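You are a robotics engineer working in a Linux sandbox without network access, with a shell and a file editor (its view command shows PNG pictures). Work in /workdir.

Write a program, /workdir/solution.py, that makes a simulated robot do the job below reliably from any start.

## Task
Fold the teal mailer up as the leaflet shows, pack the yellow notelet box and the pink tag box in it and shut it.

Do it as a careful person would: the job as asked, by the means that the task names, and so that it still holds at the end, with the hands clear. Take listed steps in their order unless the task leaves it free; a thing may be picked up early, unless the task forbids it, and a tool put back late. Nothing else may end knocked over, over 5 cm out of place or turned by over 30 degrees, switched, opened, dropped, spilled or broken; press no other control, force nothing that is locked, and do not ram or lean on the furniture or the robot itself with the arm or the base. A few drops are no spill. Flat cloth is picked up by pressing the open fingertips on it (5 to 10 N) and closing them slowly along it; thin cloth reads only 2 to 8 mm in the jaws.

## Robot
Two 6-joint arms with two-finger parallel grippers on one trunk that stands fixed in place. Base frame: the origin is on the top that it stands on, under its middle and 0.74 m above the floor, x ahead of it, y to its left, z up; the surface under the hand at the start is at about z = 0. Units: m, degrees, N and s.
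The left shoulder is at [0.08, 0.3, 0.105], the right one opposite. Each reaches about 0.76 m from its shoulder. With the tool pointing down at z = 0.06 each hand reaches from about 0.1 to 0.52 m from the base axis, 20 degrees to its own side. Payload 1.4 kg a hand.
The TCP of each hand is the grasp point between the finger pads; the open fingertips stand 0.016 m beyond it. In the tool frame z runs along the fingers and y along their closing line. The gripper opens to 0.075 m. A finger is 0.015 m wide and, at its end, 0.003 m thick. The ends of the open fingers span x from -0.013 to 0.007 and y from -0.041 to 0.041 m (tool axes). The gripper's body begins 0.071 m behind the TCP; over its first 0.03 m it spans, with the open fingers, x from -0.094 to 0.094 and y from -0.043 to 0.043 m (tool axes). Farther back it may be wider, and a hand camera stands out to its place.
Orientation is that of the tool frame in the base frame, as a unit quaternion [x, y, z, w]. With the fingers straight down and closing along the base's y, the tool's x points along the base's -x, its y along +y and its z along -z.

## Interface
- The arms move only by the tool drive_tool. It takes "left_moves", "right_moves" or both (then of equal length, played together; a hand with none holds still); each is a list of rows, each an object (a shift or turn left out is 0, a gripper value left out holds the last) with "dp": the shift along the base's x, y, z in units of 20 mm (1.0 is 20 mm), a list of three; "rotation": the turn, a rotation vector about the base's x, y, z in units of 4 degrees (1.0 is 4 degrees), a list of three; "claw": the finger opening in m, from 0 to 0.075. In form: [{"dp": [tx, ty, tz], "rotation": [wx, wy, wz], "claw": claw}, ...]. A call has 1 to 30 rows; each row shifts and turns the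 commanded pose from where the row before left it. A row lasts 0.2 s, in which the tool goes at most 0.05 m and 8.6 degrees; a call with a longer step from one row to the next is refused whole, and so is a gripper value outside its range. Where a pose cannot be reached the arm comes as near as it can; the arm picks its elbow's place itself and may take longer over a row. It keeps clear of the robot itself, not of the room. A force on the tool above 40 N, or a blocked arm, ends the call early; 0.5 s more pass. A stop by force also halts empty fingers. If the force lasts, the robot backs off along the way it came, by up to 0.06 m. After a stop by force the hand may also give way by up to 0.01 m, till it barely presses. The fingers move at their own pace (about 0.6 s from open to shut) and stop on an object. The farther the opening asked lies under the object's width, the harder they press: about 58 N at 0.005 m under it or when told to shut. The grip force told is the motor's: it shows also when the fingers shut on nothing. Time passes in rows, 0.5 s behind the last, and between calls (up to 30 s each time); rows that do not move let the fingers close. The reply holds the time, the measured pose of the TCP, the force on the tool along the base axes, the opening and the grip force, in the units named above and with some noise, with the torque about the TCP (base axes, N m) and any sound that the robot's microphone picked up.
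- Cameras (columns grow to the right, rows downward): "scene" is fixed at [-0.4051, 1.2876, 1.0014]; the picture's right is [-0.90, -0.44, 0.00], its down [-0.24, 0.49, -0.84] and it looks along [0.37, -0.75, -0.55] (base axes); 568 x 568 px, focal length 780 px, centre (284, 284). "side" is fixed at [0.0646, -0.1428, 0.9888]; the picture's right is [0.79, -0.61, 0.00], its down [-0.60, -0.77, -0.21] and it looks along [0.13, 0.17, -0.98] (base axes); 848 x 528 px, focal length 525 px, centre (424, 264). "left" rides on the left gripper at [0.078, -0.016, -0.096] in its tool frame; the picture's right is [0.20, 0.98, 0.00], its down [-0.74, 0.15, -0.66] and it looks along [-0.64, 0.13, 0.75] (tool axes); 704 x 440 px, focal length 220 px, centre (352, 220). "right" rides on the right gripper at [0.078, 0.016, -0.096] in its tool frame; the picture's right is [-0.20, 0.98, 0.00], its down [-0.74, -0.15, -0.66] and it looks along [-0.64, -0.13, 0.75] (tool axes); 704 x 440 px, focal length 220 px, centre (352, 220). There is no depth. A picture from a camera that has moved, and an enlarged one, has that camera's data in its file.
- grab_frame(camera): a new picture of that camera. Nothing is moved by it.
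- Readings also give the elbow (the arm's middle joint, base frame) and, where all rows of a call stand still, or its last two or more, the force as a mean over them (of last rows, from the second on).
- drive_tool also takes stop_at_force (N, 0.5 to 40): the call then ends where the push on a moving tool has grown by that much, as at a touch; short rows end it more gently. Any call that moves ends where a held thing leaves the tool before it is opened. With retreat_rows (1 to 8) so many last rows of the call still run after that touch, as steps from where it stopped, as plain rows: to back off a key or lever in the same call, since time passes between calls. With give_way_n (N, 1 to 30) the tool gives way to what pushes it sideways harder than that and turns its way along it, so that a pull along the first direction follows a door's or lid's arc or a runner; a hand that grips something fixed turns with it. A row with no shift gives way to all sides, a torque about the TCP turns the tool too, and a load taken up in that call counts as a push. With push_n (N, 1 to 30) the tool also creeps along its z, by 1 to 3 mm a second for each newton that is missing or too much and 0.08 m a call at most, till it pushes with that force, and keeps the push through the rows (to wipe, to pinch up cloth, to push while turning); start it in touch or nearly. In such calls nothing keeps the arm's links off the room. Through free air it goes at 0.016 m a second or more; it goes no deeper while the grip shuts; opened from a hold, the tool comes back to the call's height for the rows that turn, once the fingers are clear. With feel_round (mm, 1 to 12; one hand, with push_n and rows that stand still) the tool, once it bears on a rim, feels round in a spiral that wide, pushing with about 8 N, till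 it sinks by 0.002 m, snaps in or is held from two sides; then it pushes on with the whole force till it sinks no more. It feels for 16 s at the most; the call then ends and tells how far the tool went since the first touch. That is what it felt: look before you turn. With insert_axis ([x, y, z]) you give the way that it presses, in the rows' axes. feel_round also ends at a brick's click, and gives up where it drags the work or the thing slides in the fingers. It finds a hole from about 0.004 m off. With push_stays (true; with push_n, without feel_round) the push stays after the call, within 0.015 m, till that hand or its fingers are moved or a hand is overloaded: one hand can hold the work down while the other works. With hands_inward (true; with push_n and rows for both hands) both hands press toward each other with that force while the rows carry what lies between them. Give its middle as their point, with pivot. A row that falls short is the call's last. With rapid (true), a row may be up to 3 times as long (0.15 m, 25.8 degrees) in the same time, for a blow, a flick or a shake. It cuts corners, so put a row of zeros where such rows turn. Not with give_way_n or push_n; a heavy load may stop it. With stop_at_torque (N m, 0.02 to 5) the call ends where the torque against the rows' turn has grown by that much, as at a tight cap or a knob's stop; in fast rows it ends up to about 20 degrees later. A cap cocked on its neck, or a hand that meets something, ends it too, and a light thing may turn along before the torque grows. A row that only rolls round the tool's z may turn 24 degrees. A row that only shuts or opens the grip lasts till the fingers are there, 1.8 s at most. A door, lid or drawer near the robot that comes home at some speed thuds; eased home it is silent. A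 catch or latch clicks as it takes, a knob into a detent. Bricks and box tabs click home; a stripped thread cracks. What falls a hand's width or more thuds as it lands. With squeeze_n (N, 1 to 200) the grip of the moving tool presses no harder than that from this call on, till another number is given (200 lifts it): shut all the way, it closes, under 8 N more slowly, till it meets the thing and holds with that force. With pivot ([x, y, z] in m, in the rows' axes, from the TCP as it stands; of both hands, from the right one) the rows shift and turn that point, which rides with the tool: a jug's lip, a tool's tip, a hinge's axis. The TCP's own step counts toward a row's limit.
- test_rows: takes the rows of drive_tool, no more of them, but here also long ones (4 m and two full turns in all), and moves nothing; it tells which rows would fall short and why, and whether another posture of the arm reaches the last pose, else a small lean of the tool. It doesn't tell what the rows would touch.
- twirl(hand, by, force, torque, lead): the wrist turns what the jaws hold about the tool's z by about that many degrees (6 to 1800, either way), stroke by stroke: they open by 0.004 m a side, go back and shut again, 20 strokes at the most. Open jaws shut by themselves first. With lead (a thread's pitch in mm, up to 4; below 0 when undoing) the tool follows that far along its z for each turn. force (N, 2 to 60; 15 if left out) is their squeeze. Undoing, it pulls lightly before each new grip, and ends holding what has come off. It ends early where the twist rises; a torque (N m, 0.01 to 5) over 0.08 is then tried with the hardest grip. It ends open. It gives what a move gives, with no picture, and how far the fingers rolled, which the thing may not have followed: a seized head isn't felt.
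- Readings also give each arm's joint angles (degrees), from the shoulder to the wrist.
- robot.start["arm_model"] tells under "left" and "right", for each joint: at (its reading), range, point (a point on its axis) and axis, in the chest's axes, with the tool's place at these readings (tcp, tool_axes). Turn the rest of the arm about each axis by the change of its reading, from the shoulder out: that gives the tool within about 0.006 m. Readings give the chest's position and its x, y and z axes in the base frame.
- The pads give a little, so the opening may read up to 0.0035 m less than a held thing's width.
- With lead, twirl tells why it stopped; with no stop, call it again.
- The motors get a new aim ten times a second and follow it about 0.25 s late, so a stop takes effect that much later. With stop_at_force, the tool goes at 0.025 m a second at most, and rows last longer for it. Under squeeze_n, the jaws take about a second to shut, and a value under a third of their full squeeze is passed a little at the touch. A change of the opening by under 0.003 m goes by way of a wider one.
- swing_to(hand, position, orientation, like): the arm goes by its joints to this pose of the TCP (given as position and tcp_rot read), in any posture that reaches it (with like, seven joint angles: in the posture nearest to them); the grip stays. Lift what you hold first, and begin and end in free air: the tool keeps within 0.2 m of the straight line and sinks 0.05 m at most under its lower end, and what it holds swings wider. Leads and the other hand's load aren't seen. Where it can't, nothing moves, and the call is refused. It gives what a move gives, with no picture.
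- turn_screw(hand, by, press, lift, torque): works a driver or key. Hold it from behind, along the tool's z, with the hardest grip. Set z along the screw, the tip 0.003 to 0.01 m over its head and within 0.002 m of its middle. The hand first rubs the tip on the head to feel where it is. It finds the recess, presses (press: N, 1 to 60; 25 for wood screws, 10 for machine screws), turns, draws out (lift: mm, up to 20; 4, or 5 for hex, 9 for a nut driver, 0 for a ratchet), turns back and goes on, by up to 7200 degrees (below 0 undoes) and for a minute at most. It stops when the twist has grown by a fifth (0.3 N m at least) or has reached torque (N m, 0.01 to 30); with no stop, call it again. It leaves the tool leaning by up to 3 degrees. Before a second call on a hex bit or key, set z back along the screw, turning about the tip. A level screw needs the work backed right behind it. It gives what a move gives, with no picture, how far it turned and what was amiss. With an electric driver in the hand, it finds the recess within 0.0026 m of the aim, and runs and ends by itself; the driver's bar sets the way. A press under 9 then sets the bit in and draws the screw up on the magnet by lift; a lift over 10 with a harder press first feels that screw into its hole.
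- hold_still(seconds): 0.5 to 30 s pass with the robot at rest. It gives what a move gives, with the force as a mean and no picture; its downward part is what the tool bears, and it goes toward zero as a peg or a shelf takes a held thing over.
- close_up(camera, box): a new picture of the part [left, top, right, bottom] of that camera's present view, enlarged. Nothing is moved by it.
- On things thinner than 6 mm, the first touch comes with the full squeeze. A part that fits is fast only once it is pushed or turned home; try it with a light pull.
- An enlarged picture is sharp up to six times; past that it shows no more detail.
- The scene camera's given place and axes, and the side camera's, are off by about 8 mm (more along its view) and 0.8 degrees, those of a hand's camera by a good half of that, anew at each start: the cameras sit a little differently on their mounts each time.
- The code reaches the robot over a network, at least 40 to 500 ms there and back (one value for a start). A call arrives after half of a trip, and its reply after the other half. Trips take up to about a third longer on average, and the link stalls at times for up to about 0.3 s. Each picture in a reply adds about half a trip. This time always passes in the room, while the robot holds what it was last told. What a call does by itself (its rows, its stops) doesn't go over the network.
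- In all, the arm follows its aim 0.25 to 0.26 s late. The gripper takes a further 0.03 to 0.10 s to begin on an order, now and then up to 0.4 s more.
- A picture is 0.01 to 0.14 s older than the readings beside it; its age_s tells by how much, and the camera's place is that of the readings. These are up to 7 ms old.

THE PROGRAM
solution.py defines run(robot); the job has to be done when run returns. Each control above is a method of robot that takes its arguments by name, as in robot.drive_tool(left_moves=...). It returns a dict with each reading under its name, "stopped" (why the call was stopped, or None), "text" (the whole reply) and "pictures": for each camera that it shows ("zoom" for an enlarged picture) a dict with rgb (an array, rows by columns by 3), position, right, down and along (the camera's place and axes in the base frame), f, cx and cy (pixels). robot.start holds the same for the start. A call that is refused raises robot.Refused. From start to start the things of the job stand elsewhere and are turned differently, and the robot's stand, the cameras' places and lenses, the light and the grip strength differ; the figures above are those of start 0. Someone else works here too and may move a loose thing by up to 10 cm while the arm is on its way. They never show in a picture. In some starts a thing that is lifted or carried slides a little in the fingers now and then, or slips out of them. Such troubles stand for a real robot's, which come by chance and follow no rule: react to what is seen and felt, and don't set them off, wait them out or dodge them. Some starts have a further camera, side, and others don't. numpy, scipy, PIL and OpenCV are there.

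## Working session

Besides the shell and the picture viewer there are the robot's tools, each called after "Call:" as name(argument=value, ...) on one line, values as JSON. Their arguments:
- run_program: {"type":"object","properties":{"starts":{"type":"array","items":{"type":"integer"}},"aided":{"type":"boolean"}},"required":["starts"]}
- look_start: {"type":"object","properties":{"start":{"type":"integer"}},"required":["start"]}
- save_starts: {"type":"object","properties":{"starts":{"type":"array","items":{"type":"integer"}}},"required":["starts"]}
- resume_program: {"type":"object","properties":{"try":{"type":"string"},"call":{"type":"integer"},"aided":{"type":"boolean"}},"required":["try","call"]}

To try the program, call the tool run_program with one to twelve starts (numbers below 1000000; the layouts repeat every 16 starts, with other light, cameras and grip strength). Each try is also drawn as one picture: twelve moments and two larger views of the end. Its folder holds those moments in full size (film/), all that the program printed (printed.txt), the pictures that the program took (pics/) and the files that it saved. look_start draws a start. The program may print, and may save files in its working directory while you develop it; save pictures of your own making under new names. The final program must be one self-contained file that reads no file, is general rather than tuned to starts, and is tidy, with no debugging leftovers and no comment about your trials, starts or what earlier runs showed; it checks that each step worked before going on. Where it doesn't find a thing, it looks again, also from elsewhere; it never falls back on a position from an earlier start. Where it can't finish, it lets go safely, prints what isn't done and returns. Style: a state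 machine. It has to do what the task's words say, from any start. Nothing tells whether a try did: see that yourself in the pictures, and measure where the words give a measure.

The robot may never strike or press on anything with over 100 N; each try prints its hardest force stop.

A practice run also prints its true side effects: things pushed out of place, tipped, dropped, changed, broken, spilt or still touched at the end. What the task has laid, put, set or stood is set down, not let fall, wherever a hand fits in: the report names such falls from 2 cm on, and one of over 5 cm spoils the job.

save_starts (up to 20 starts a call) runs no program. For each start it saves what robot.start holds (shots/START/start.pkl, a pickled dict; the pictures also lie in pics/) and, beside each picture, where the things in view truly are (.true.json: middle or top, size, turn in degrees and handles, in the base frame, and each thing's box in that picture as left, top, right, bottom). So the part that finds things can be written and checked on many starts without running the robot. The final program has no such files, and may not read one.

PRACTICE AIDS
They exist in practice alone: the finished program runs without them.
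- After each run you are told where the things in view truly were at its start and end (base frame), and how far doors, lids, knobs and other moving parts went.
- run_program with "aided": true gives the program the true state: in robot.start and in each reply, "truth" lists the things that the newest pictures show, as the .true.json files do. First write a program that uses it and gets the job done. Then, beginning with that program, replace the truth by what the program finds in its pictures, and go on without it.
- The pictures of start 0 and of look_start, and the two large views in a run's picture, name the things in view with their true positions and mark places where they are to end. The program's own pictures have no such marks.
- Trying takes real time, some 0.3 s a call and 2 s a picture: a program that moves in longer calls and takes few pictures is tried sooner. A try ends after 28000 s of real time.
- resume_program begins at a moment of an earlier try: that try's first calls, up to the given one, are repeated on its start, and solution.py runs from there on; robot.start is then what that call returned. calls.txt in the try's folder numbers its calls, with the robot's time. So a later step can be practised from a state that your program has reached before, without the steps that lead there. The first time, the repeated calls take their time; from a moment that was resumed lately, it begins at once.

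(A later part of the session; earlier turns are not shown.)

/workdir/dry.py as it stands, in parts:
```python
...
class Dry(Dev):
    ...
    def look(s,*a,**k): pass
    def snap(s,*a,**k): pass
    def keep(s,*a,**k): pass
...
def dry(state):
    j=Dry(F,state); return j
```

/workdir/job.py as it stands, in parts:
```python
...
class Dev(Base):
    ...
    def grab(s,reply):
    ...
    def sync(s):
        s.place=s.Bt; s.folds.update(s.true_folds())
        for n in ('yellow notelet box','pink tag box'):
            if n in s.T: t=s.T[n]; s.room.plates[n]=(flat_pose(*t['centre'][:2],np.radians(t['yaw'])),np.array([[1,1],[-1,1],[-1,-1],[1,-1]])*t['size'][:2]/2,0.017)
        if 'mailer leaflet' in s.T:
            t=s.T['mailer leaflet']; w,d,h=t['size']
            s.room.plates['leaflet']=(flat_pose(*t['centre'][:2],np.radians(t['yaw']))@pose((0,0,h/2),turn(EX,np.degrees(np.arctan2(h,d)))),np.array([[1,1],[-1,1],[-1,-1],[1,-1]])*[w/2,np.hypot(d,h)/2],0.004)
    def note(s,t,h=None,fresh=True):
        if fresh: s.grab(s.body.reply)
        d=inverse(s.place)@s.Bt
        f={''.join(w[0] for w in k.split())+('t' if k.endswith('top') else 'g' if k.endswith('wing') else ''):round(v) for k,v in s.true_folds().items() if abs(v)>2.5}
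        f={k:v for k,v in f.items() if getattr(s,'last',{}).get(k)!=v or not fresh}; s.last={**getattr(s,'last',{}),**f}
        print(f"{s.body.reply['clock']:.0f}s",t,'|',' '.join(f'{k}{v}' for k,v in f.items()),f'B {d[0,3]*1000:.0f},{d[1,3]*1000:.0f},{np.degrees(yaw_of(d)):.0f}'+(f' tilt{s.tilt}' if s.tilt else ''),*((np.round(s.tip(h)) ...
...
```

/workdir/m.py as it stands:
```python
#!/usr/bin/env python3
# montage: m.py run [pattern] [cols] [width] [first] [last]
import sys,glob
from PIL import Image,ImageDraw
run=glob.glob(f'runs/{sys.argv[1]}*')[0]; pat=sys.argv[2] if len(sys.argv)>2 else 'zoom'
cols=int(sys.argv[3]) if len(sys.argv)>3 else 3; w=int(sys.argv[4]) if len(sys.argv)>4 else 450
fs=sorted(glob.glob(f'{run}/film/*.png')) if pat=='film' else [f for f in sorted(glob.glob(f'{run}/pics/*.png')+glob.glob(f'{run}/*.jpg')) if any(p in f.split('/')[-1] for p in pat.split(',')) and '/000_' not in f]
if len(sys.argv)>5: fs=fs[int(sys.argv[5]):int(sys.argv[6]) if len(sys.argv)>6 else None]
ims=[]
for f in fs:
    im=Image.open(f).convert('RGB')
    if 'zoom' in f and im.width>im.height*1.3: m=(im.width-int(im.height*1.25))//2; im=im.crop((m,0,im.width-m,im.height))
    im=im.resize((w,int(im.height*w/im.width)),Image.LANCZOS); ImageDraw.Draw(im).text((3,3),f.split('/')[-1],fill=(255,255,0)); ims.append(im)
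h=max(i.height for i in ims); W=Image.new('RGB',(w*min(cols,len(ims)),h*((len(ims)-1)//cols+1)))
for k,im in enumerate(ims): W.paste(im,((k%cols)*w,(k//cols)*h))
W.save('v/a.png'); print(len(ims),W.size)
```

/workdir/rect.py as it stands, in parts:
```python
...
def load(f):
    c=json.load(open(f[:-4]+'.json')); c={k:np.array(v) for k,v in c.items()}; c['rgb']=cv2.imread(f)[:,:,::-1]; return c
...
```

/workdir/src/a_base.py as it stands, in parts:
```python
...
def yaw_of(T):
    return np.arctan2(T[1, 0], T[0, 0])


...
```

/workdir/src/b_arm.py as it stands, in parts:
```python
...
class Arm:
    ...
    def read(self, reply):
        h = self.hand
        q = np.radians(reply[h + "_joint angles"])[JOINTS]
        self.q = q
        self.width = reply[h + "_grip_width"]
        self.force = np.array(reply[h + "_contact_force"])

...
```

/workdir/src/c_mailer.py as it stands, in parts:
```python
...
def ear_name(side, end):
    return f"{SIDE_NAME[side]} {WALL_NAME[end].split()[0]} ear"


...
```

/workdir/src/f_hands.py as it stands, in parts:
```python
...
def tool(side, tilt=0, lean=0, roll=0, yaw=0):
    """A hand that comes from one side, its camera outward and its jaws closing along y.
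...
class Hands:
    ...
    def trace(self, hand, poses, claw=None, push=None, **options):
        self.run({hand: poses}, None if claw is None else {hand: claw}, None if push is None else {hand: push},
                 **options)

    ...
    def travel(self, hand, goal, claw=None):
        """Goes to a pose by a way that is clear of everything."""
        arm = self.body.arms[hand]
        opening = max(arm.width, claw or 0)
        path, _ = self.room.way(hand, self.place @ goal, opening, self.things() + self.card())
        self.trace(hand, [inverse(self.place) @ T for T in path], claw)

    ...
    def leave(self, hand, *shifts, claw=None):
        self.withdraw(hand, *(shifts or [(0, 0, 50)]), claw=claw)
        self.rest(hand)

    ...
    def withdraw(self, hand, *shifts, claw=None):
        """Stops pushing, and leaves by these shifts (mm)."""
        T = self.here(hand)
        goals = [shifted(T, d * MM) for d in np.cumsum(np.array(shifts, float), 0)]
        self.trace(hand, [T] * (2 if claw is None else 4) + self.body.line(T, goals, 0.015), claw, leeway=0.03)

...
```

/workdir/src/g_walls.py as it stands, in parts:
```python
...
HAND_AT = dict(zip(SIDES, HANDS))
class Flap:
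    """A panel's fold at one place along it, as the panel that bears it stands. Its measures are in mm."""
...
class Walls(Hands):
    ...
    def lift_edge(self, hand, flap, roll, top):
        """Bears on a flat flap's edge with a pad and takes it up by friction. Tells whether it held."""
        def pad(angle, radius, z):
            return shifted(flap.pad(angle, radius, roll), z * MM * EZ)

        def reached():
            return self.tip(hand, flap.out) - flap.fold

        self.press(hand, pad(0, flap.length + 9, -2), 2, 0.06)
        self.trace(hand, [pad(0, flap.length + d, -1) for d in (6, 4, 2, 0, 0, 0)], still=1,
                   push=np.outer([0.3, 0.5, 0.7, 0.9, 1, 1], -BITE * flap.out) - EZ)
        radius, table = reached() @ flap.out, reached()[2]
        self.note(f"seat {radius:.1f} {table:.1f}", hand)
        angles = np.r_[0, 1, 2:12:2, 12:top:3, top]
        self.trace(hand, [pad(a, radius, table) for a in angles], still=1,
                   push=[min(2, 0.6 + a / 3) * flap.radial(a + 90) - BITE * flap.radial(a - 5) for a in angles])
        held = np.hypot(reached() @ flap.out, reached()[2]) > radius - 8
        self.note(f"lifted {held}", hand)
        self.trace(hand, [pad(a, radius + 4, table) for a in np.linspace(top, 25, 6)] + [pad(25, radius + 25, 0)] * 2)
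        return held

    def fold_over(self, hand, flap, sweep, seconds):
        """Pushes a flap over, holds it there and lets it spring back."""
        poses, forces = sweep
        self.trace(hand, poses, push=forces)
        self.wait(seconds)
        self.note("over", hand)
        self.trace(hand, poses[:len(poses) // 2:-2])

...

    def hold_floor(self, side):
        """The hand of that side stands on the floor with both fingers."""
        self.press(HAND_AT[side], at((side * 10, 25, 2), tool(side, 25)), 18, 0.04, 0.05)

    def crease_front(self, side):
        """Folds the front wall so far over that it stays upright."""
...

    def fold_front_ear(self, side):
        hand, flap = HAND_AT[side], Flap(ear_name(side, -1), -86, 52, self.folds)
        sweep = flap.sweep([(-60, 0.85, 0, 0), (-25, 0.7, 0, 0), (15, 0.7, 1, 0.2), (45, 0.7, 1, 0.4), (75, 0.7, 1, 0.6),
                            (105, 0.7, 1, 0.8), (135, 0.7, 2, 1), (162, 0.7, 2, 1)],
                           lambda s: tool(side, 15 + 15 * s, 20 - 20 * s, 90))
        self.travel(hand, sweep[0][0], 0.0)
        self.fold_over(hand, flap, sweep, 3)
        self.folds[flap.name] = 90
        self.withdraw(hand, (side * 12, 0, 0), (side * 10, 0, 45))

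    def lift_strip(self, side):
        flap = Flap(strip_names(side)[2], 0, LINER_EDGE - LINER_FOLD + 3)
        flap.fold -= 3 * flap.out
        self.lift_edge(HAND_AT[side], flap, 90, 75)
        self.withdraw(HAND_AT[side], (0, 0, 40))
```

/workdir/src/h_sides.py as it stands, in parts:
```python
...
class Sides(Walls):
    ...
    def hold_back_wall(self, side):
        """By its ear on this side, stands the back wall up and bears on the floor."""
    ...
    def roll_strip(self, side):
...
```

```bash
cd /workdir && python - <<'E'
s=open('src/g_walls.py').read()
a=s.index('    def fold_front_ear'); b=s.index('    def lift_strip')
s=s[:a]+'''    def fold_front_ear(self, side):
        """Pushes low down, where the wall does not give way."""
        hand, flap = HAND_AT[side], Flap(ear_name(side, -1), -69, 52, self.folds)
        sweep = flap.sweep([(-50, 0.9, 0, -10), (-20, 0.75, 0, 0), (10, 0.75, 1, 10), (40, 0.75, 1, 40), (70, 0.75, 1, 70),
                            (100, 0.75, 1, 100), (130, 0.75, 2, 130), (160, 0.75, 2, 160)],
                           lambda a: tool(side, np.interp(a, (0, 60), (15, 32)), np.interp(a, (40, 150), (20, -8)), -5))
        self.travel(hand, sweep[0][0], 0.0)
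        self.fold_over(hand, flap, sweep, 3)
        self.folds[flap.name] = 90
        self.withdraw(hand, (side * 15, 0, 5), (side * 15, 0, 50))

'''+s[b:]
s=s.replace("> radius - 8","> radius - 14")
open('src/g_walls.py','w').write(s)
E
cat > kc.sh <<'E'
#!/bin/bash
# kept states of a run with their call numbers
d=$(ls -d runs/$1*); grep kept $d/printed.txt | while read a n t; do awk -v t=$t -v n=$n '$4=="hold_still" && ($2-t)^2<0.05 {print n,$1}' $d/calls.txt; done | tr '\n' ';'; echo
E
chmod +x kc.sh; ./kc.sh 042
cat > d7.py <<'E'
from dry import *
j=dry("042_start6/s4.pkl"); j.LIM=.012
j.hold_floor(-1); j.fold_front_ear(1)
j.leave('right'); j.leave('left')
j.hold_floor(1); j.fold_front_ear(-1)
j.leave('left'); j.leave('right')
E
python d7.py
cat > solution.py <<'E'
import sys; sys.path.insert(0,'/workdir')
from job import *
def run(robot):
  j=Dev(robot,'042_start6/s4.pkl'); j.sync()
  j.hold_floor(-1); j.fold_front_ear(1); j.look('ear')
  j.leave('right'); j.leave('left')
  j.hold_floor(1); j.fold_front_ear(-1); j.look('ear')
  j.leave('left'); j.leave('right'); j.look(); j.keep('s4.pkl')
  j.hold_back_wall(-1); j.look('held'); j.keep('s5.pkl'); j.roll_strip(1); j.snap(0.12); j.withdraw('right',(0,-30,45),claw=0.03); j.look('rolled',half=.12)
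E
```

```text
s3.pkl 115;s4.pkl 136;s5.pkl 142;
   travel/fold_front_ear right 16 upper=2@14
   fold_over/fold_front_ear right 28 upper=2@0 arm=-16@27
   fold_over/fold_front_ear right 7 arm=-16@0
   travel/fold_front_ear left 16 upper=6@14
   fold_over/fold_front_ear left 28 upper=6@0 arm=-16@27 P:left inner wall=11@20
   fold_over/fold_front_ear left 7 arm=-16@0 P:left inner wall=11@3
```

```bash
cd /workdir && python - <<'E'
s=open('src/g_walls.py').read()
s=s.replace("lambda a: tool(side, np.interp(a, (0, 60), (15, 32)), np.interp(a, (40, 150), (20, -8)), -5))","""lambda a: tool(side, np.interp(a, (-10, 60), (8, 30)), np.interp(a, (40, 150), (20, 0)),
                                          np.interp(a, (0, 70, 150), (-15, 0, 75))))""")
open('src/g_walls.py','w').write(s)
E
python d7.py
```

```text
   fold_over/fold_front_ear right 28 arm=-5@24
   fold_over/fold_front_ear right 7 arm=-4@2
   fold_over/fold_front_ear left 28 arm=-5@24
   fold_over/fold_front_ear left 7 arm=-4@2
```

```bash
cd /workdir && python - <<'E'
s=open('src/g_walls.py').read()
s=s.replace('''def hold_floor(self, side):''','''def hold_floor(self, side, u=38, v=0):''').replace("at((side * 10, 25, 2), tool(side, 25)), 18, 0.04, 0.05)","at((side * u, v, 2), tool(side, 25)), 18, 0.04, 0.05)")
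open('src/g_walls.py','w').write(s)
E
python d7.py
```

```text
(no output)
```

Call:
resume_program(try="042_start6", call=136, aided=true)

```text
start 6: the program crashed; ended at 402 s after 11 calls; force stops 2, the hardest at 40 N; side effects: order box is still touched; order box back is still touched; picture: runs/043_start6/film.png
truly, at the start (base frame, m): teal mailer middle [0.148, 0.029, 0.002], turned -102.0 degrees; yellow notelet box middle [0.258, 0.342, 0.009], turned -118.0 degrees; teal mailer inside top [0.152, 0.028, 0.003], turned -102.0 degrees; pink tag box middle [0.237, -0.314, 0.009], turned 84.0 degrees; teal mailer left lid wing middle [0.335, 0.09, 0.002], turned to 0.0 degrees (shut 90.0, open 0.0); teal mailer right lid wing middle [0.295, -0.102, 0.002], turned to 0.0 degrees (shut 90.0, open 0.0); teal mailer left back ear middle [0.253, 0.119, 0.002], turned to 0.0 degrees (shut 90.0, open 0.0); teal mailer left inner wall middle [0.185, 0.206, 0.002], turned to 0.0 degrees (shut 90.0, open 0.0); teal mailer left wall top middle [0.179, 0.175, 0.002], turned to 0.0 degrees (shut 90.0, open 0.0); teal mailer left outer wall middle [0.172, 0.144, 0.002], turned to -0.0 degrees (shut 90.0, open 0.0); teal mailer tuck flap middle [0.393, -0.022, 0.002], turned to -0.0 degrees (shut 90.0, open 0.0); teal mailer right back ear middle [0.208, -0.096, 0.002], turned to 0.0 degrees (shut 90.0, open 0.0); mailer leaflet middle [0.556, 0.011, 0.133], turned -80.0 degrees; teal mailer lid middle [0.314, -0.006, 0.002], turned to -0.0 degrees (shut 90.0, open 0.0); teal mailer right inner wall middle [0.111, -0.149, 0.002], turned to 0.0 degrees (shut 90.0, open 0.0); teal mailer back wall middle [0.232, 0.011, 0.002], turned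 to -0.0 degrees (shut 90.0, open 0.0)
truly, at the end (base frame, m): teal mailer middle [0.301, -0.028, 0.002], turned -74.0 degrees; yellow notelet box middle [0.258, 0.342, 0.009], turned -118.0 degrees; teal mailer inside top [0.305, -0.027, 0.003], turned -74.0 degrees; pink tag box middle [0.237, -0.314, 0.009], turned 84.0 degrees; teal mailer right back ear middle [0.385, -0.09, 0.038], turned to 96.0 degrees (shut 90.0, open 0.0); teal mailer back wall middle [0.378, -0.007, 0.019], turned to 36.6 degrees (shut 90.0, open 0.0); teal mailer right outer wall middle [0.333, -0.141, 0.002], turned to 0.0 degrees (shut 90.0, open 0.0); teal mailer front wall middle [0.245, -0.044, 0.03], turned to 88.0 degrees (shut 90.0, open 0.0); teal mailer right wall top middle [0.341, -0.173, 0.002], turned to 0.8 degrees (shut 90.0, open 0.0); teal mailer right front ear middle [0.276, -0.149, 0.029], turned to 2.0 degrees (shut 90.0, open 0.0); teal mailer lid middle [0.442, 0.011, 0.07], turned to 0.9 degrees (shut 90.0, open 0.0); teal mailer right lid wing middle [0.469, -0.083, 0.07], turned to -1.2 degrees (shut 90.0, open 0.0); teal mailer left back ear middle [0.34, 0.069, 0.038], turned to 94.2 degrees (shut 90.0, open 0.0); teal mailer right inner wall middle [0.35, -0.203, 0.002], turned to 0.8 degrees (shut 90.0, open 0.0); teal mailer left outer wall middle [0.269, 0.085, 0.002], turned to 0.2 degrees (shut 90.0, open 0.0); teal mailer left front ear middle [0.21, 0.059, 0.029], turned to -14.7 degrees (shut 90.0, open 0.0)
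truly, parts that move: teal mailer left lid wing turns from 90 (shut) to 0 (open) degrees: 0 at the start, 0 to 0.1 on the way, 0.1 at the end; teal mailer right lid wing turns from 90 (shut) to 0 (open) degrees: 0 at the start, -1.5 to 0 on the way, -1.2 at the end; teal mailer left back ear turns from 90 (shut) to 0 (open) degrees: 0 at the start, 0 to 94.2 on the way, 94.2 at the end; teal mailer left inner wall turns from 90 (shut) to 0 (open) degrees: 0 at the start, 0 to 0 on the way, -0 at the end; teal mailer left wall top turns from 90 (shut) to 0 (open) degrees: 0 at the start, 0 to 0 on the way, -0 at the end; teal mailer left outer wall turns from 90 (shut) to 0 (open) degrees: -0 at the start, -0 to 0.9 on the way, 0.2 at the end; teal mailer tuck flap turns from 90 (shut) to 0 (open) degrees: -0 at the start, -0 to -0 on the way, -0 at the end; teal mailer right back ear turns from 90 (shut) to 0 (open) degrees: 0 at the start, 0 to 96.5 on the way, 96 at the end
389s over | lbe79 rbe96 lfe-15 bw37 fw90 B 15,26,2 [ 46 -84  25] [ 2 -4  8]
394s ear | lbe79 rbe96 lfe-15 bw37 fw88 B 16,26,3
402s stopped in row 4 (left hand): the force on the tool passed its limit at 40 N (the readings are from after the stop); the commanded pose is now the measured one | lbe94 B 8,5,-2
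Traceback (most recent call last):
  File "solution.py", line 6, in run
    j.leave('right'); j.leave('left')
                      ~~~~~~~^^^^^^^^
  File "/workdir/src/f_hands.py", line 109, in leave
    self.withdraw(hand, *(shifts or [(0, 0, 50)]), claw=claw)
    ~~~~~~~~~~~~~^^^^^^^^^^^^^^^^^^^^^^^^^^^^^^^^^^^^^^^^^^^^
  File "/workdir/src/f_hands.py", line 123, in withdraw
    self.trace(hand, [T] * (2 if claw is None else 4) + self.body.line(T, goals, 0.015), claw, leeway=0.03)
    ~~~~~~~~~~^^^^^^^^^^^^^^^^^^^^^^^^^^^^^^^^^^^^^^^^^^^^^^^^^^^^^^^^^^^^^^^^^^^^^^^^^^^^^^^^^^^^^^^^^^^^^
  File "/workdir/src/f_hands.py", line 88, in trace
    self.run({hand: poses}, None if claw is None else {hand: claw}, None if push is None else {hand: push},
    ~~~~~~~~^^^^^^^^^^^^^^^^^^^^^^^^^^^^^^^^^^^^^^^^^^^^^^^^^^^^^^^^^^^^^^^^^^^^^^^^^^^^^^^^^^^^^^^^^^^^^^^
  File "/workdir/src/f_hands.py", line 85, in run
    raise Trouble(why)
lab.Trouble: stopped in row 4 (left hand): the force on the tool passed its limit at 40 N (the readings are from after the stop); the commanded pose is now the measured one
```

```bash
cd /workdir && python m.py 043 film 4 400 0 12; tail -13 runs/043_start6/calls.txt | tr '\n' ';'; python - <<'E'
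from job import *
S=pickle.load(open('runs/042_start6/s4.pkl','rb')); print(S['B'][:2,3]*1000,np.degrees(yaw_of(S['B'])),{k:round(v) for k,v in S['folds'].items() if abs(v)>3})
E
```

```text
12 (1600, 750)
135 365.6 s close_up;136 366.9 s hold_still;137 370.0 s drive_tool;138 373.3 s drive_tool;139 378.2 s drive_tool;140 385.0 s drive_tool;141 388.7 s hold_still;142 391.9 s drive_tool;143 394.3 s drive_tool;144 394.5 s close_up;145 396.4 s drive_tool;146 400.4 s drive_tool;147 401.8 s drive_tool;[248.  -1.] -90.32370152492022 {'front wall': 88, 'back wall': 39, 'left back ear': 91, 'left wall top': 10, 'left inner wall': 26, 'right back ear': 96, 'right wall top': 24, 'right inner wall': 4}
```

View /workdir/v/a.png

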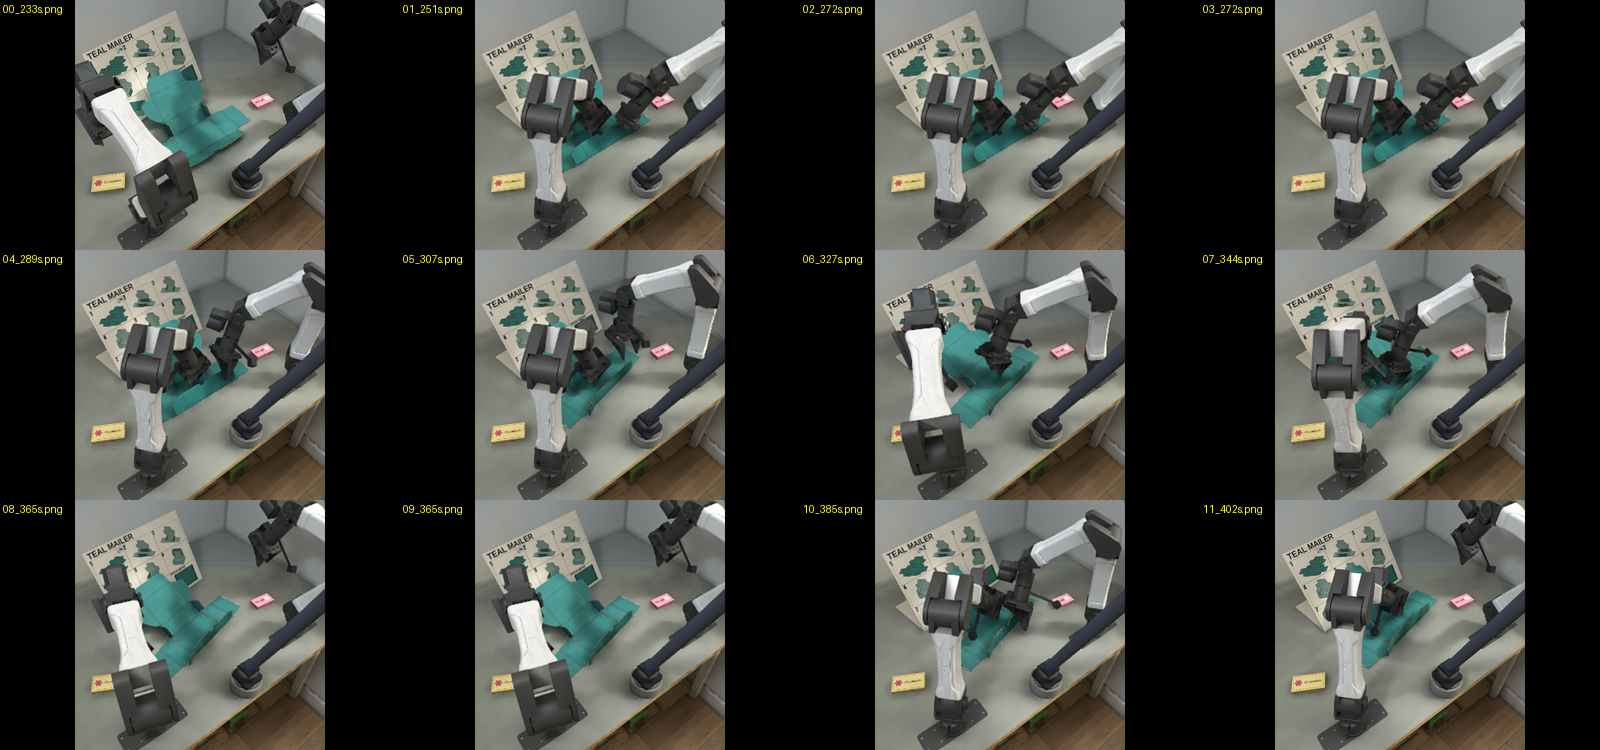

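```bash
cd /workdir
cat > solution.py <<'E'
import sys; sys.path.insert(0,'/workdir')
from job import *
def run(robot):
  j=Dev(robot,'039_start6/s2.pkl'); j.folds.update({"back wall":41,"front wall":28}); j.sync()
  j.hold_floor(-1,10,25); j.crease_front(1); j.withdraw('left',(0,0,15)); j.hold_floor(-1); j.look('creased'); j.fold_front_ear(1); j.look('ear'); j.lift_strip(1); j.look('strip')
  j.leave('right'); j.leave('left'); j.look()
  j.hold_floor(1); j.fold_front_ear(-1); j.look('ear'); j.lift_strip(-1); j.look('strip')
  j.leave('left'); j.leave('right'); j.look(); j.keep('s4.pkl')
  j.hold_back_wall(-1); j.look('held'); j.keep('s5.pkl'); j.roll_strip(1); j.snap(0.12); j.withdraw('right',(0,-30,45),claw=0.03); j.look('rolled',half=.12)
E
```

```text
(no output)
```

Call:
resume_program(try="039_start6", call=87, aided=true)

```text
start 6: the program ran to its end; ended at 427 s after 72 calls; force stops 0; side effects: order box left back ear is still touched; picture: runs/044_start6/film.png
truly, at the start (base frame, m): teal mailer middle [0.148, 0.029, 0.002], turned -102.0 degrees; yellow notelet box middle [0.258, 0.342, 0.009], turned -118.0 degrees; teal mailer inside top [0.152, 0.028, 0.003], turned -102.0 degrees; pink tag box middle [0.237, -0.314, 0.009], turned 84.0 degrees; teal mailer left lid wing middle [0.335, 0.09, 0.002], turned to 0.0 degrees (shut 90.0, open 0.0); teal mailer right lid wing middle [0.295, -0.102, 0.002], turned to 0.0 degrees (shut 90.0, open 0.0); teal mailer left back ear middle [0.253, 0.119, 0.002], turned to 0.0 degrees (shut 90.0, open 0.0); teal mailer left inner wall middle [0.185, 0.206, 0.002], turned to 0.0 degrees (shut 90.0, open 0.0); teal mailer left wall top middle [0.179, 0.175, 0.002], turned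 to 0.0 degrees (shut 90.0, open 0.0); teal mailer left outer wall middle [0.172, 0.144, 0.002], turned to -0.0 degrees (shut 90.0, open 0.0); teal mailer tuck flap middle [0.393, -0.022, 0.002], turned to -0.0 degrees (shut 90.0, open 0.0); teal mailer right back ear middle [0.208, -0.096, 0.002], turned to 0.0 degrees (shut 90.0, open 0.0); mailer leaflet middle [0.556, 0.011, 0.133], turned -80.0 degrees; teal mailer lid middle [0.314, -0.006, 0.002], turned to -0.0 degrees (shut 90.0, open 0.0); teal mailer right inner wall middle [0.111, -0.149, 0.002], turned to 0.0 degrees (shut 90.0, open 0.0); teal mailer back wall middle [0.232, 0.011, 0.002], turned to -0.0 degrees (shut 90.0, open 0.0)
truly, at the end (base frame, m): teal mailer middle [0.249, -0.007, 0.003], turned -86.0 degrees; yellow notelet box middle [0.258, 0.342, 0.009], turned -118.0 degrees; teal mailer inside top [0.253, -0.007, 0.005], turned -86.0 degrees; pink tag box middle [0.237, -0.314, 0.009], turned 84.0 degrees; teal mailer left back ear middle [0.274, 0.087, 0.028], turned to 75.1 degrees (shut 90.0, open 0.0); teal mailer left outer wall middle [0.241, 0.11, 0.001], turned to 1.3 degrees (shut 90.0, open 0.0); teal mailer right front ear middle [0.201, -0.118, 0.036], turned to 25.9 degrees (shut 90.0, open 0.0); teal mailer left wall top middle [0.239, 0.142, 0.002], turned to 4.4 degrees (shut 90.0, open 0.0); teal mailer left lid wing middle [0.295, 0.097, 0.115], turned to 0.1 degrees (shut 90.0, open 0.0); teal mailer right back ear middle [0.286, -0.089, 0.032], turned to 90.5 degrees (shut 90.0, open 0.0); teal mailer left inner wall middle [0.237, 0.17, 0.017], turned to 27.7 degrees (shut 90.0, open 0.0); teal mailer left front ear middle [0.171, 0.097, 0.025], turned to -10.8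 degrees (shut 90.0, open 0.0); teal mailer right outer wall middle [0.258, -0.124, 0.005], turned to -1.7 degrees (shut 90.0, open 0.0); teal mailer front wall middle [0.183, -0.011, 0.03], turned to 70.0 degrees (shut 90.0, open 0.0); teal mailer right wall top middle [0.26, -0.157, 0.005], turned to 1.8 degrees (shut 90.0, open 0.0); teal mailer right lid wing middle [0.309, -0.099, 0.119], turned to -1.3 degrees (shut 90.0, open 0.0)
truly, parts that move: teal mailer left lid wing turns from 90 (shut) to 0 (open) degrees: 0 at the start, 0 to 0.1 on the way, 0.1 at the end; teal mailer right lid wing turns from 90 (shut) to 0 (open) degrees: 0 at the start, -1.5 to 0 on the way, -1.3 at the end; teal mailer left back ear turns from 90 (shut) to 0 (open) degrees: 0 at the start, 0 to 90.6 on the way, 75.1 at the end; teal mailer left inner wall turns from 90 (shut) to 0 (open) degrees: 0 at the start, 0 to 60.9 on the way, 27.7 at the end; teal mailer left wall top turns from 90 (shut) to 0 (open) degrees: 0 at the start, 0 to 15.3 on the way, 4.4 at the end; teal mailer left outer wall turns from 90 (shut) to 0 (open) degrees: -0 at the start, -0.1 to 1.5 on the way, 1.3 at the end; teal mailer tuck flap turns from 90 (shut) to 0 (open) degrees: -0 at the start, -0 to -0 on the way, -0 at the end; teal mailer right back ear turns from 90 (shut) to 0 (open) degrees: 0 at the start, 0 to 96.5 on the way, 90.5 at the end
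272s over | lbe91 rbe96 lfe-31 bw41 fw148 rfe-31 B 0,1,0 [ 61 -24  27] [ 3 -6  9]
282s creased | lbe91 rbe96 lfe-15 bw41 fw88 rfe-15 B 0,1,0
294s over | fw93 rfe48 B -1,0,-0 [ 87 -91  23] [20 -2 24]
299s ear | lbe91 rbe96 lfe-15 bw41 fw88 rfe26 B -2,1,0
309s seat 57.6 -0.7 | bw40 B 0,0,0 [178   1   3] [ 7 -3  3]
316s lifted True | riw60 rwtt14 B 0,0,0 [137   1  52] [ 4 -1  0]
320s strip | lbe91 rbe96 riw28 lfe-15 rwtt4 bw40 fw81 rfe26 B 0,0,0
329s look | lbe91 rbe96 riw28 lfe-15 rwtt4 rfe26 B 0,0,0
351s over | lfe-11 fw66 B 1,-2,1 [-49 -58  12] [0 2 0]
357s ear | lbe91 rbe96 riw28 lfe-11 rwtt4 bw40 fw66 rfe26 B 1,-2,1
366s seat 60.4 -1.1 |  B 0,0,0 [-181   -3    2] [-7 -2  3]
373s lifted True | liw61 lwtt15 B 0,0,-0 [-139    0   59] [-5 -1  4]
377s strip | liw28 lwtt4 lbe91 rbe96 riw28 lfe-11 rwtt4 bw40 fw66 rfe26 B 0,0,-0
387s look | liw28 lwtt4 lbe91 rbe96 riw28 lfe-11 rwtt4 rfe26 B 1,-0,-0
kept s4.pkl 388.5
395s grip 0.0021 | lbe89 B 6,-0,1 [-85  58  43] [-1 -2  0]
400s held | liw28 lwtt4 lbe75 rbe96 riw28 lfe-11 bw92 fw69 B 7,3,2 tilt1
kept s5.pkl 401.5
405s roll 0 |  B 0,0,-0 tilt1 [223  -1   2] [0 0 1]
406s roll 4 |  B 0,0,-0 tilt1 [197   0   1] [1 1 0]
408s roll 8 | riw38 rwtt7 row7 B 0,0,-0 tilt1 [183  -1  38] [ 1  0 -2]
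410s roll 12 | riw31 B 0,0,0 tilt2 [155   2  79] [1 2 1]
412s roll 16 | riw28 B 0,0,-0 tilt1 [109   1 100] [0 1 2]
413s roll 20 |  B 0,0,-0 tilt1 [80  6 77] [0 1 2]
414s roll 24 |  B 0,0,-0 tilt1 [73  8 49] [1 1 2]
416s roll 28 |  B 0,0,-0 tilt1 [73  9 36] [0 1 1]
418s roll 32 |  B 0,0,-0 tilt1 [77  2 26] [ 1  0 -1]
419s roll 36 | fw70 B 0,0,-0 tilt1 [80 -1 22] [ 2 -1 -1]
421s roll 40 |  B 0,0,-0 tilt1 [86 -2 20] [ 2  0 -1]
424s shut 0.0018 | rbe91 B 0,0,-0 tilt1 [85  0 18] [-2 -1  0]
427s rolled | liw28 lwtt4 lbe75 rbe90 lfe-11 fw70 rfe26 B 0,0,-0 tilt1
```

```bash
cd /workdir && cat >> job.py <<'E'
    def steps(s,hand,poses,forces=None,claws=None,n=4,half=0.09,p=None,pics=True):
        for k in range(0,len(poses),n):
            s.trace(hand,poses[k:k+n],None if claws is None else claws[k:k+n],None if forces is None else forces[k:k+n]); s.grab(s.body.reply)
            want=(poses[min(k+n,len(poses))-1]@np.r_[TIP_POINT,1])[:3]*1000
            if pics: s.snap(half,p if p is not None else want/1000)
            s.note(f'{k} {np.round(want).astype(int)}',hand,fresh=True if not pics else False) if False else (s.note(f'{k} {np.round(want).astype(int)}',hand))
E
cat > solution.py <<'E'
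import sys; sys.path.insert(0,'/workdir')
from job import *
def run(robot):
  j=Dev(robot,'039_start6/s2.pkl'); j.folds.update({"back wall":41,"front wall":28}); j.sync()
  j.hold_floor(-1,10,25); j.crease_front(1); j.withdraw('left',(0,0,15)); j.hold_floor(-1); j.look('creased'); j.keep('s3.pkl')
  j.fold_over=lambda hand,flap,sweep,sec: j.steps(hand,*sweep,n=3,p=(.09,-.055,.03))
  j.fold_front_ear(1); j.look('ear')
E
```

```text
(no output)
```

Call:
resume_program(try="039_start6", call=87, aided=true)

```text
start 6: the program ran to its end; ended at 303 s after 35 calls; force stops 0; side effects: order box is still touched; picture: runs/045_start6/film.png
truly, at the start (base frame, m): teal mailer middle [0.148, 0.029, 0.002], turned -102.0 degrees; yellow notelet box middle [0.258, 0.342, 0.009], turned -118.0 degrees; teal mailer inside top [0.152, 0.028, 0.003], turned -102.0 degrees; pink tag box middle [0.237, -0.314, 0.009], turned 84.0 degrees; teal mailer left lid wing middle [0.335, 0.09, 0.002], turned to 0.0 degrees (shut 90.0, open 0.0); teal mailer right lid wing middle [0.295, -0.102, 0.002], turned to 0.0 degrees (shut 90.0, open 0.0); teal mailer left back ear middle [0.253, 0.119, 0.002], turned to 0.0 degrees (shut 90.0, open 0.0); teal mailer left inner wall middle [0.185, 0.206, 0.002], turned to 0.0 degrees (shut 90.0, open 0.0); teal mailer left wall top middle [0.179, 0.175, 0.002], turned to 0.0 degrees (shut 90.0, open 0.0); teal mailer left outer wall middle [0.172, 0.144, 0.002], turned to -0.0 degrees (shut 90.0, open 0.0); teal mailer tuck flap middle [0.393, -0.022, 0.002], turned to -0.0 degrees (shut 90.0, open 0.0); teal mailer right back ear middle [0.208, -0.096, 0.002], turned to 0.0 degrees (shut 90.0, open 0.0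); mailer leaflet middle [0.556, 0.011, 0.133], turned -80.0 degrees; teal mailer lid middle [0.314, -0.006, 0.002], turned to -0.0 degrees (shut 90.0, open 0.0); teal mailer right inner wall middle [0.111, -0.149, 0.002], turned to 0.0 degrees (shut 90.0, open 0.0); teal mailer back wall middle [0.232, 0.011, 0.002], turned to -0.0 degrees (shut 90.0, open 0.0)
truly, at the end (base frame, m): teal mailer middle [0.255, 0.006, 0.002], turned -86.0 degrees; yellow notelet box middle [0.258, 0.342, 0.009], turned -118.0 degrees; teal mailer inside top [0.259, 0.007, 0.003], turned -86.0 degrees; pink tag box middle [0.237, -0.314, 0.009], turned 84.0 degrees; teal mailer front wall middle [0.198, 0.003, 0.03], turned to 88.2 degrees (shut 90.0, open 0.0); teal mailer left outer wall middle [0.248, 0.124, 0.002], turned to 0.5 degrees (shut 90.0, open 0.0); teal mailer left back ear middle [0.312, 0.095, 0.038], turned to 90.6 degrees (shut 90.0, open 0.0); teal mailer right front ear middle [0.216, -0.104, 0.03], turned to 25.3 degrees (shut 90.0, open 0.0); teal mailer back wall middle [0.334, 0.011, 0.02], turned to 39.0 degrees (shut 90.0, open 0.0); teal mailer left front ear middle [0.185, 0.111, 0.029], turned to -14.9 degrees (shut 90.0, open 0.0); teal mailer left wall top middle [0.246, 0.156, 0.002], turned to -0.0 degrees (shut 90.0, open 0.0); teal mailer right outer wall middle [0.263, -0.111, 0.002], turned to 0.0 degrees (shut 90.0, open 0.0); teal mailer right wall top middle [0.265, -0.143, 0.002], turned to 0.7 degrees (shut 90.0, open 0.0); teal mailer left inner wall middle [0.244, 0.188, 0.002], turned to -0.0 degrees (shut 90.0, open 0.0); teal mailer right back ear middle [0.323, -0.072, 0.038], turned to 96.4 degrees (shut 90.0, open 0.0); teal mailer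 right inner wall middle [0.267, -0.175, 0.002], turned to -0.0 degrees (shut 90.0, open 0.0)
truly, parts that move: teal mailer left lid wing turns from 90 (shut) to 0 (open) degrees: 0 at the start, 0 to 0.1 on the way, 0.1 at the end; teal mailer right lid wing turns from 90 (shut) to 0 (open) degrees: 0 at the start, -1.5 to 0 on the way, -1.5 at the end; teal mailer left back ear turns from 90 (shut) to 0 (open) degrees: 0 at the start, 0 to 90.6 on the way, 90.6 at the end; teal mailer left inner wall turns from 90 (shut) to 0 (open) degrees: 0 at the start, 0 to 0 on the way, -0 at the end; teal mailer left wall top turns from 90 (shut) to 0 (open) degrees: 0 at the start, 0 to 0 on the way, -0 at the end; teal mailer left outer wall turns from 90 (shut) to 0 (open) degrees: -0 at the start, -0 to 0.6 on the way, 0.5 at the end; teal mailer tuck flap turns from 90 (shut) to 0 (open) degrees: -0 at the start, -0 to -0 on the way, -0 at the end; teal mailer right back ear turns from 90 (shut) to 0 (open) degrees: 0 at the start, 0 to 96.5 on the way, 96.4 at the end
272s over | lbe91 rbe96 lfe-31 bw41 fw148 rfe-31 B 0,1,0 [ 62 -24  27] [ 4 -6 11]
282s creased | lbe91 rbe96 lfe-15 bw41 fw88 rfe-15 B -1,1,0
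kept s3.pkl 283.4
286s 0 [121 -77  14] |  B 0,0,0 [120 -78  11] [-2  0  1]
287s 3 [124 -62  14] | rfe4 B 0,0,0 [122 -61  12] [-2 -1  1]
289s 6 [122 -47  15] | rfe21 B 0,0,0 [122 -47  13] [-1 -1  0]
291s 9 [115 -33  16] | fw91 rfe40 B 0,0,0 [118 -36  12] [-1 -1  1]
292s 12 [103 -24  17] | bw40 fw93 rfe46 B 0,1,1 [114 -36   7] [10 -9  7]
294s 15 [ 88 -20  18] | fw94 B 0,1,1 [113 -50   6] [ 12 -10  12]
296s 18 [ 73 -21  18] | bw39 fw93 rfe47 B -5,8,4 [104 -53   9] [12 -8 12]
297s 21 [ 60 -29  17] |  B -5,8,4 [ 94 -68  15] [16 -7 16]
299s 24 [ 50 -40  15] |  B -5,8,4 [ 85 -80  19] [20 -4 24]
300s 27 [ 48 -45  15] |  B -5,8,4 [ 84 -80  19] [20 -1 25]
303s ear | lbe91 rbe96 lfe-15 bw39 fw88 rfe25 B -5,8,4
```

```bash
cd /workdir && python m.py 045 zoom 4 400 1 9
```

```text
8 (1600, 640)
```

View /workdir/v/a.png

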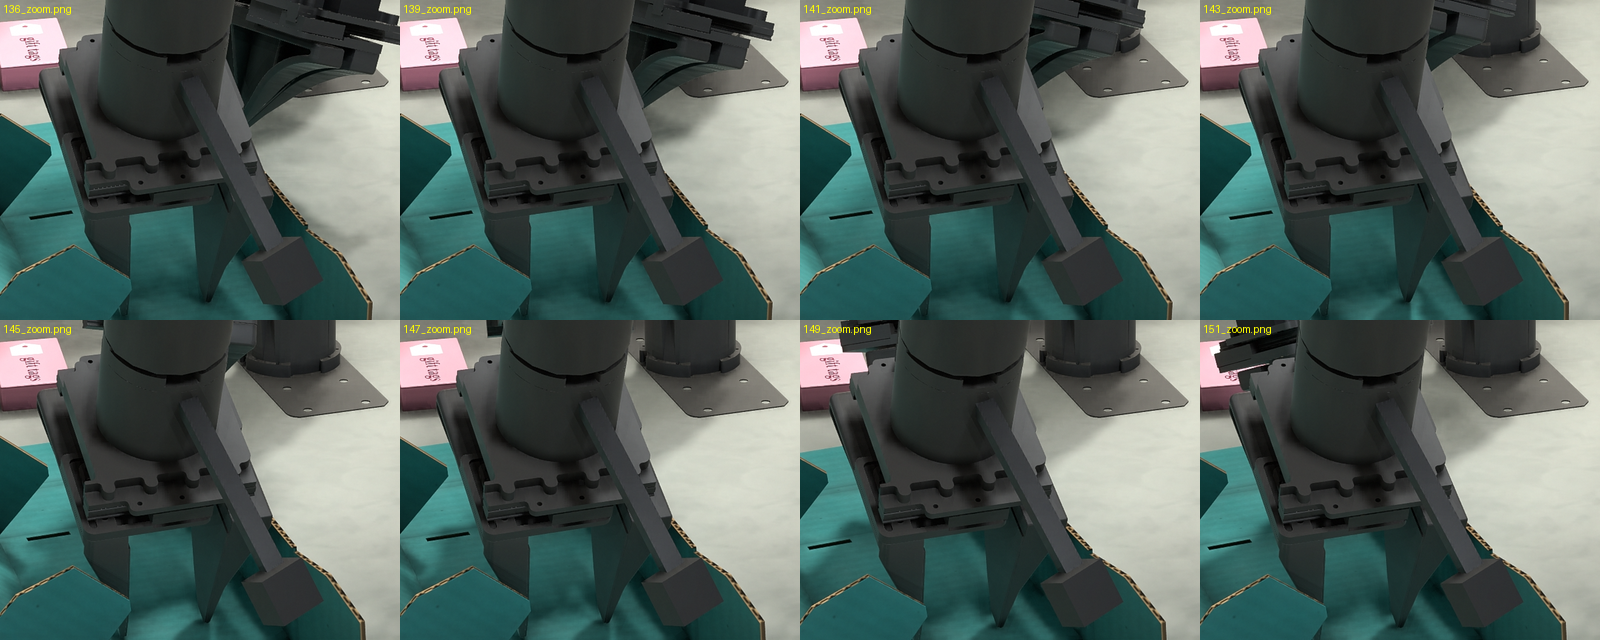

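```bash
cd /workdir && ./kc.sh 045; python - <<'E'
s=open('src/g_walls.py').read()
a=s.index("                           lambda a: tool(side, np.interp(a, (-10, 60)"); b=s.index("        self.travel(hand, sweep[0][0], 0.0)\n        self.fold_over(hand, flap, sweep, 3)")
s=s[:a]+"                           lambda a: tool(side, np.interp(a, (0, 60), (15, 28)), np.interp(a, (10, 130), (43, 0)), 85))\n"+s[b:]
open('src/g_walls.py','w').write(s)
E
cat > d7.py <<'E'
from dry import *
j=dry("045_start6/s3.pkl"); j.LIM=.015
j.fold_front_ear(1)
j.leave('right'); j.leave('left')
j.hold_floor(1); j.fold_front_ear(-1)
j.leave('left'); j.leave('right')
E
python d7.py
```

```text
s3.pkl 99;
   fold_over/fold_front_ear right 28 base=8@9
   fold_over/fold_front_ear left 28 base=8@9
```

```bash
cd /workdir && cat > solution.py <<'E'
import sys; sys.path.insert(0,'/workdir')
from job import *
def run(robot):
  j=Dev(robot,'045_start6/s3.pkl'); j.look()
  def fo(hand,flap,sweep,sec): j.steps(hand,*sweep,n=4,pics=False); j.trace(hand,sweep[0][:14:-2])
  j.fold_over=fo
  j.fold_front_ear(1); j.look('ear'); j.lift_strip(1); j.look('strip')
  j.leave('right'); j.leave('left'); j.look()
  j.hold_floor(1); j.look(); j.fold_front_ear(-1); j.look('ear'); j.lift_strip(-1); j.look('strip')
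  j.leave('left'); j.leave('right'); j.look(); j.keep('s4.pkl')
  if min(j.folds[ear_name(s,-1)] for s in SIDES)<60: return
  j.hold_back_wall(-1); j.look('held'); j.keep('s5.pkl'); j.roll_strip(1); j.snap(0.12); j.withdraw('right',(0,-30,45),claw=0.03); j.look('rolled',half=.12)
E
```

```text
(no output)
```

Call:
resume_program(try="045_start6", call=99, aided=true)

```text
start 6: the program ran to its end; ended at 429 s after 75 calls; force stops 0; side effects: order box left back ear is still touched; order box right inner is still touched; picture: runs/046_start6/film.png
truly, at the start (base frame, m): teal mailer middle [0.148, 0.029, 0.002], turned -102.0 degrees; yellow notelet box middle [0.258, 0.342, 0.009], turned -118.0 degrees; teal mailer inside top [0.152, 0.028, 0.003], turned -102.0 degrees; pink tag box middle [0.237, -0.314, 0.009], turned 84.0 degrees; teal mailer left lid wing middle [0.335, 0.09, 0.002], turned to 0.0 degrees (shut 90.0, open 0.0); teal mailer right lid wing middle [0.295, -0.102, 0.002], turned to 0.0 degrees (shut 90.0, open 0.0); teal mailer left back ear middle [0.253, 0.119, 0.002], turned to 0.0 degrees (shut 90.0, open 0.0); teal mailer left inner wall middle [0.185, 0.206, 0.002], turned to 0.0 degrees (shut 90.0, open 0.0); teal mailer left wall top middle [0.179, 0.175, 0.002], turned to 0.0 degrees (shut 90.0, open 0.0); teal mailer left outer wall middle [0.172, 0.144, 0.002], turned to -0.0 degrees (shut 90.0, open 0.0); teal mailer tuck flap middle [0.393, -0.022, 0.002], turned to -0.0 degrees (shut 90.0, open 0.0); teal mailer right back ear middle [0.208, -0.096, 0.002], turned to 0.0 degrees (shut 90.0, open 0.0); mailer leaflet middle [0.556, 0.011, 0.133], turned -80.0 degrees; teal mailer lid middle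 [0.314, -0.006, 0.002], turned to -0.0 degrees (shut 90.0, open 0.0); teal mailer right inner wall middle [0.111, -0.149, 0.002], turned to 0.0 degrees (shut 90.0, open 0.0); teal mailer back wall middle [0.232, 0.011, 0.002], turned to -0.0 degrees (shut 90.0, open 0.0)
truly, at the end (base frame, m): teal mailer middle [0.243, -0.002, 0.002], turned -93.0 degrees; yellow notelet box middle [0.258, 0.342, 0.009], turned -118.0 degrees; teal mailer inside top [0.247, -0.002, 0.004], turned -93.0 degrees; pink tag box middle [0.237, -0.314, 0.009], turned 84.0 degrees; teal mailer left back ear middle [0.278, 0.085, 0.028], turned to 80.3 degrees (shut 90.0, open 0.0); teal mailer right inner wall middle [0.238, -0.09, 0.073], turned to 77.5 degrees (shut 90.0, open 0.0); teal mailer left outer wall middle [0.249, 0.115, 0.002], turned to 0.9 degrees (shut 90.0, open 0.0); teal mailer right wall top middle [0.237, -0.116, 0.059], turned to 15.8 degrees (shut 90.0, open 0.0); teal mailer left front ear middle [0.208, 0.085, 0.034], turned to 90.5 degrees (shut 90.0, open 0.0); teal mailer right front ear middle [0.199, -0.085, 0.036], turned to 89.0 degrees (shut 90.0, open 0.0); teal mailer left wall top middle [0.251, 0.147, 0.002], turned to 2.4 degrees (shut 90.0, open 0.0); teal mailer right lid wing middle [0.292, -0.102, 0.117], turned to -1.5 degrees (shut 90.0, open 0.0); teal mailer right outer wall middle [0.237, -0.103, 0.029], turned to 64.3 degrees (shut 90.0, open 0.0); teal mailer right back ear middle [0.269, -0.086, 0.03], turned to 94.8 degrees (shut 90.0, open 0.0); teal mailer left lid wing middle [0.302, 0.094, 0.115], turned to 0.1 degrees (shut 90.0, open 0.0); teal mailer left inner wall middle [0.252, 0.175, 0.017], turned to 28.6 degrees (shut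 90.0, open 0.0)
truly, parts that move: teal mailer left lid wing turns from 90 (shut) to 0 (open) degrees: 0 at the start, 0 to 0.1 on the way, 0.1 at the end; teal mailer right lid wing turns from 90 (shut) to 0 (open) degrees: 0 at the start, -3.3 to 0 on the way, -1.5 at the end; teal mailer left back ear turns from 90 (shut) to 0 (open) degrees: 0 at the start, 0 to 90.6 on the way, 80.3 at the end; teal mailer left inner wall turns from 90 (shut) to 0 (open) degrees: 0 at the start, 0 to 62.7 on the way, 28.6 at the end; teal mailer left wall top turns from 90 (shut) to 0 (open) degrees: 0 at the start, 0 to 12.4 on the way, 2.4 at the end; teal mailer left outer wall turns from 90 (shut) to 0 (open) degrees: -0 at the start, -0.1 to 0.9 on the way, 0.9 at the end; teal mailer tuck flap turns from 90 (shut) to 0 (open) degrees: -0 at the start, -0 to -0 on the way, -0 at the end; teal mailer right back ear turns from 90 (shut) to 0 (open) degrees: 0 at the start, 0 to 96.5 on the way, 94.8 at the end
1  13] [ 0 -2  1]
292s 8 [115 -33  18] | rfe46 B 0,0,0 [118 -32  11] [ 1 -2 -1]
294s 12 [ 98 -22  17] | fw87 rfe76 B 0,0,0 [ 99 -21  12] [ 1 -2 -1]
295s 16 [ 78 -20  16] | rfe106 B 0,0,0 [ 79 -21  11] [ 1 -2 -1]
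297s 20 [ 60 -29  15] | fw83 rfe142 B 0,0,0 [ 60 -31  13] [ 2  0 -1]
298s 24 [ 48 -45  15] | fw79 rfe172 B 0,0,0 [ 45 -46  13] [0 3 0]
303s ear | lbe91 rbe96 lfe-15 bw40 fw79 rfe90 B 0,0,0
310s seat 57.6 -0.5 |  B 0,0,0 [178   0   3] [ 7 -2  1]
317s lifted True | riw53 rwtt15 B 0,0,0 [144   1  55] [ 6 -1  5]
321s strip | lbe91 rbe96 riw23 lfe-15 rwtt3 bw40 fw79 rfe90 B 0,0,0
331s look | lbe91 rbe96 riw23 lfe-15 rwtt3 rfe90 B 0,0,0
339s look | lbe91 rbe96 riw23 lfe-15 rwtt3 bw40 fw79 rfe90 B 0,0,0
347s 0 [-122  -74   14] | riw22 lfe-6 fw82 B 0,0,0 [-124  -73    9] [ 1 -2  1]
348s 4 [-123  -54   18] | lfe17 fw87 B 0,0,0 [-125  -53   15] [ 1 -3  1]
350s 8 [-115  -36   21] | lfe46 B 0,0,0 [-120  -35   15] [-2 -1 -1]
351s 12 [-98 -24  23] | lfe76 fw85 B 0,0,0 [-101  -23   18] [-2 -1 -2]
353s 16 [-78 -23  22] | lfe107 B 0,0,0 [-81 -23  19] [-1 -2  0]
354s 20 [-60 -31  20] | lfe148 fw81 B 0,0,0 [-60 -35  18] [-2  0 -1]
356s 24 [-48 -47  16] | lfe172 fw73 B 0,0,0 [-48 -49  15] [0 4 0]
360s ear | lbe91 rbe96 riw22 lfe91 rwtt3 bw40 fw73 rfe90 B 0,0,0
368s seat 59.4 -0.9 |  B 0,0,0 [-180   -2    3] [-9 -1  3]
375s lifted True | liw63 lwtt12 B 0,0,-0 [-140    0   58] [-5 -1  5]
379s strip | liw29 lbe91 rbe96 riw22 lfe91 rwtt3 bw40 fw73 rfe90 B 0,0,-0
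390s look | liw29 lbe91 rbe96 riw22 lfe91 rwtt3 rfe90 B 1,0,0
kept s4.pkl 391.0
398s grip 0.002 | lbe90 B 4,0,0 [-85  56  44] [-1 -2  0]
403s held | liw29 lbe75 rbe96 lfe91 bw92 fw73 rfe90 B 5,2,2
kept s5.pkl 404.4
408s roll 0 |  B 0,0,-0 [224  -2   2] [1 0 1]
409s roll 4 | riw23 B 0,0,-0 [202  -1   2] [3 2 0]
411s roll 8 | riw35 rwtt9 row9 B 0,0,-0 [184   0  38] [ 1  0 -2]
412s roll 12 | riw41 rwtt12 row29 B 0,0,-0 [154   0  81] [2 1 1]
414s roll 16 | riw43 row57 B 0,0,-0 [112   2  99] [1 2 2]
416s roll 20 | rlwg-3 riw57 rwtt16 row79 B 0,0,-0 [80  6 81] [2 0 4]
417s roll 24 | riw80 rwtt15 row84 B 0,1,-0 [69  9 58] [ 2 -1  4]
419s roll 28 | riw93 rwtt12 row86 B 0,1,-0 [69 17 49] [ 5 -2  8]
421s roll 32 | lbe76 riw111 row89 B 0,0,-0 [72 16 42] [2 1 1]
423s roll 36 | riw119 rwtt19 row90 B 0,0,-1 [75 15 39] [3 1 4]
424s roll 40 | riw120 rwtt27 B -1,-1,-1 [76 14 38] [5 1 5]
426s shut 0.0191 | rbe95 riw119 rwtt34 B -1,-1,-1 [77 13 37] [ 3 -2 14]
429s rolled | liw29 lbe80 rbe95 riw77 lfe90 rwtt16 row65 rfe89 B -3,-6,-5
```

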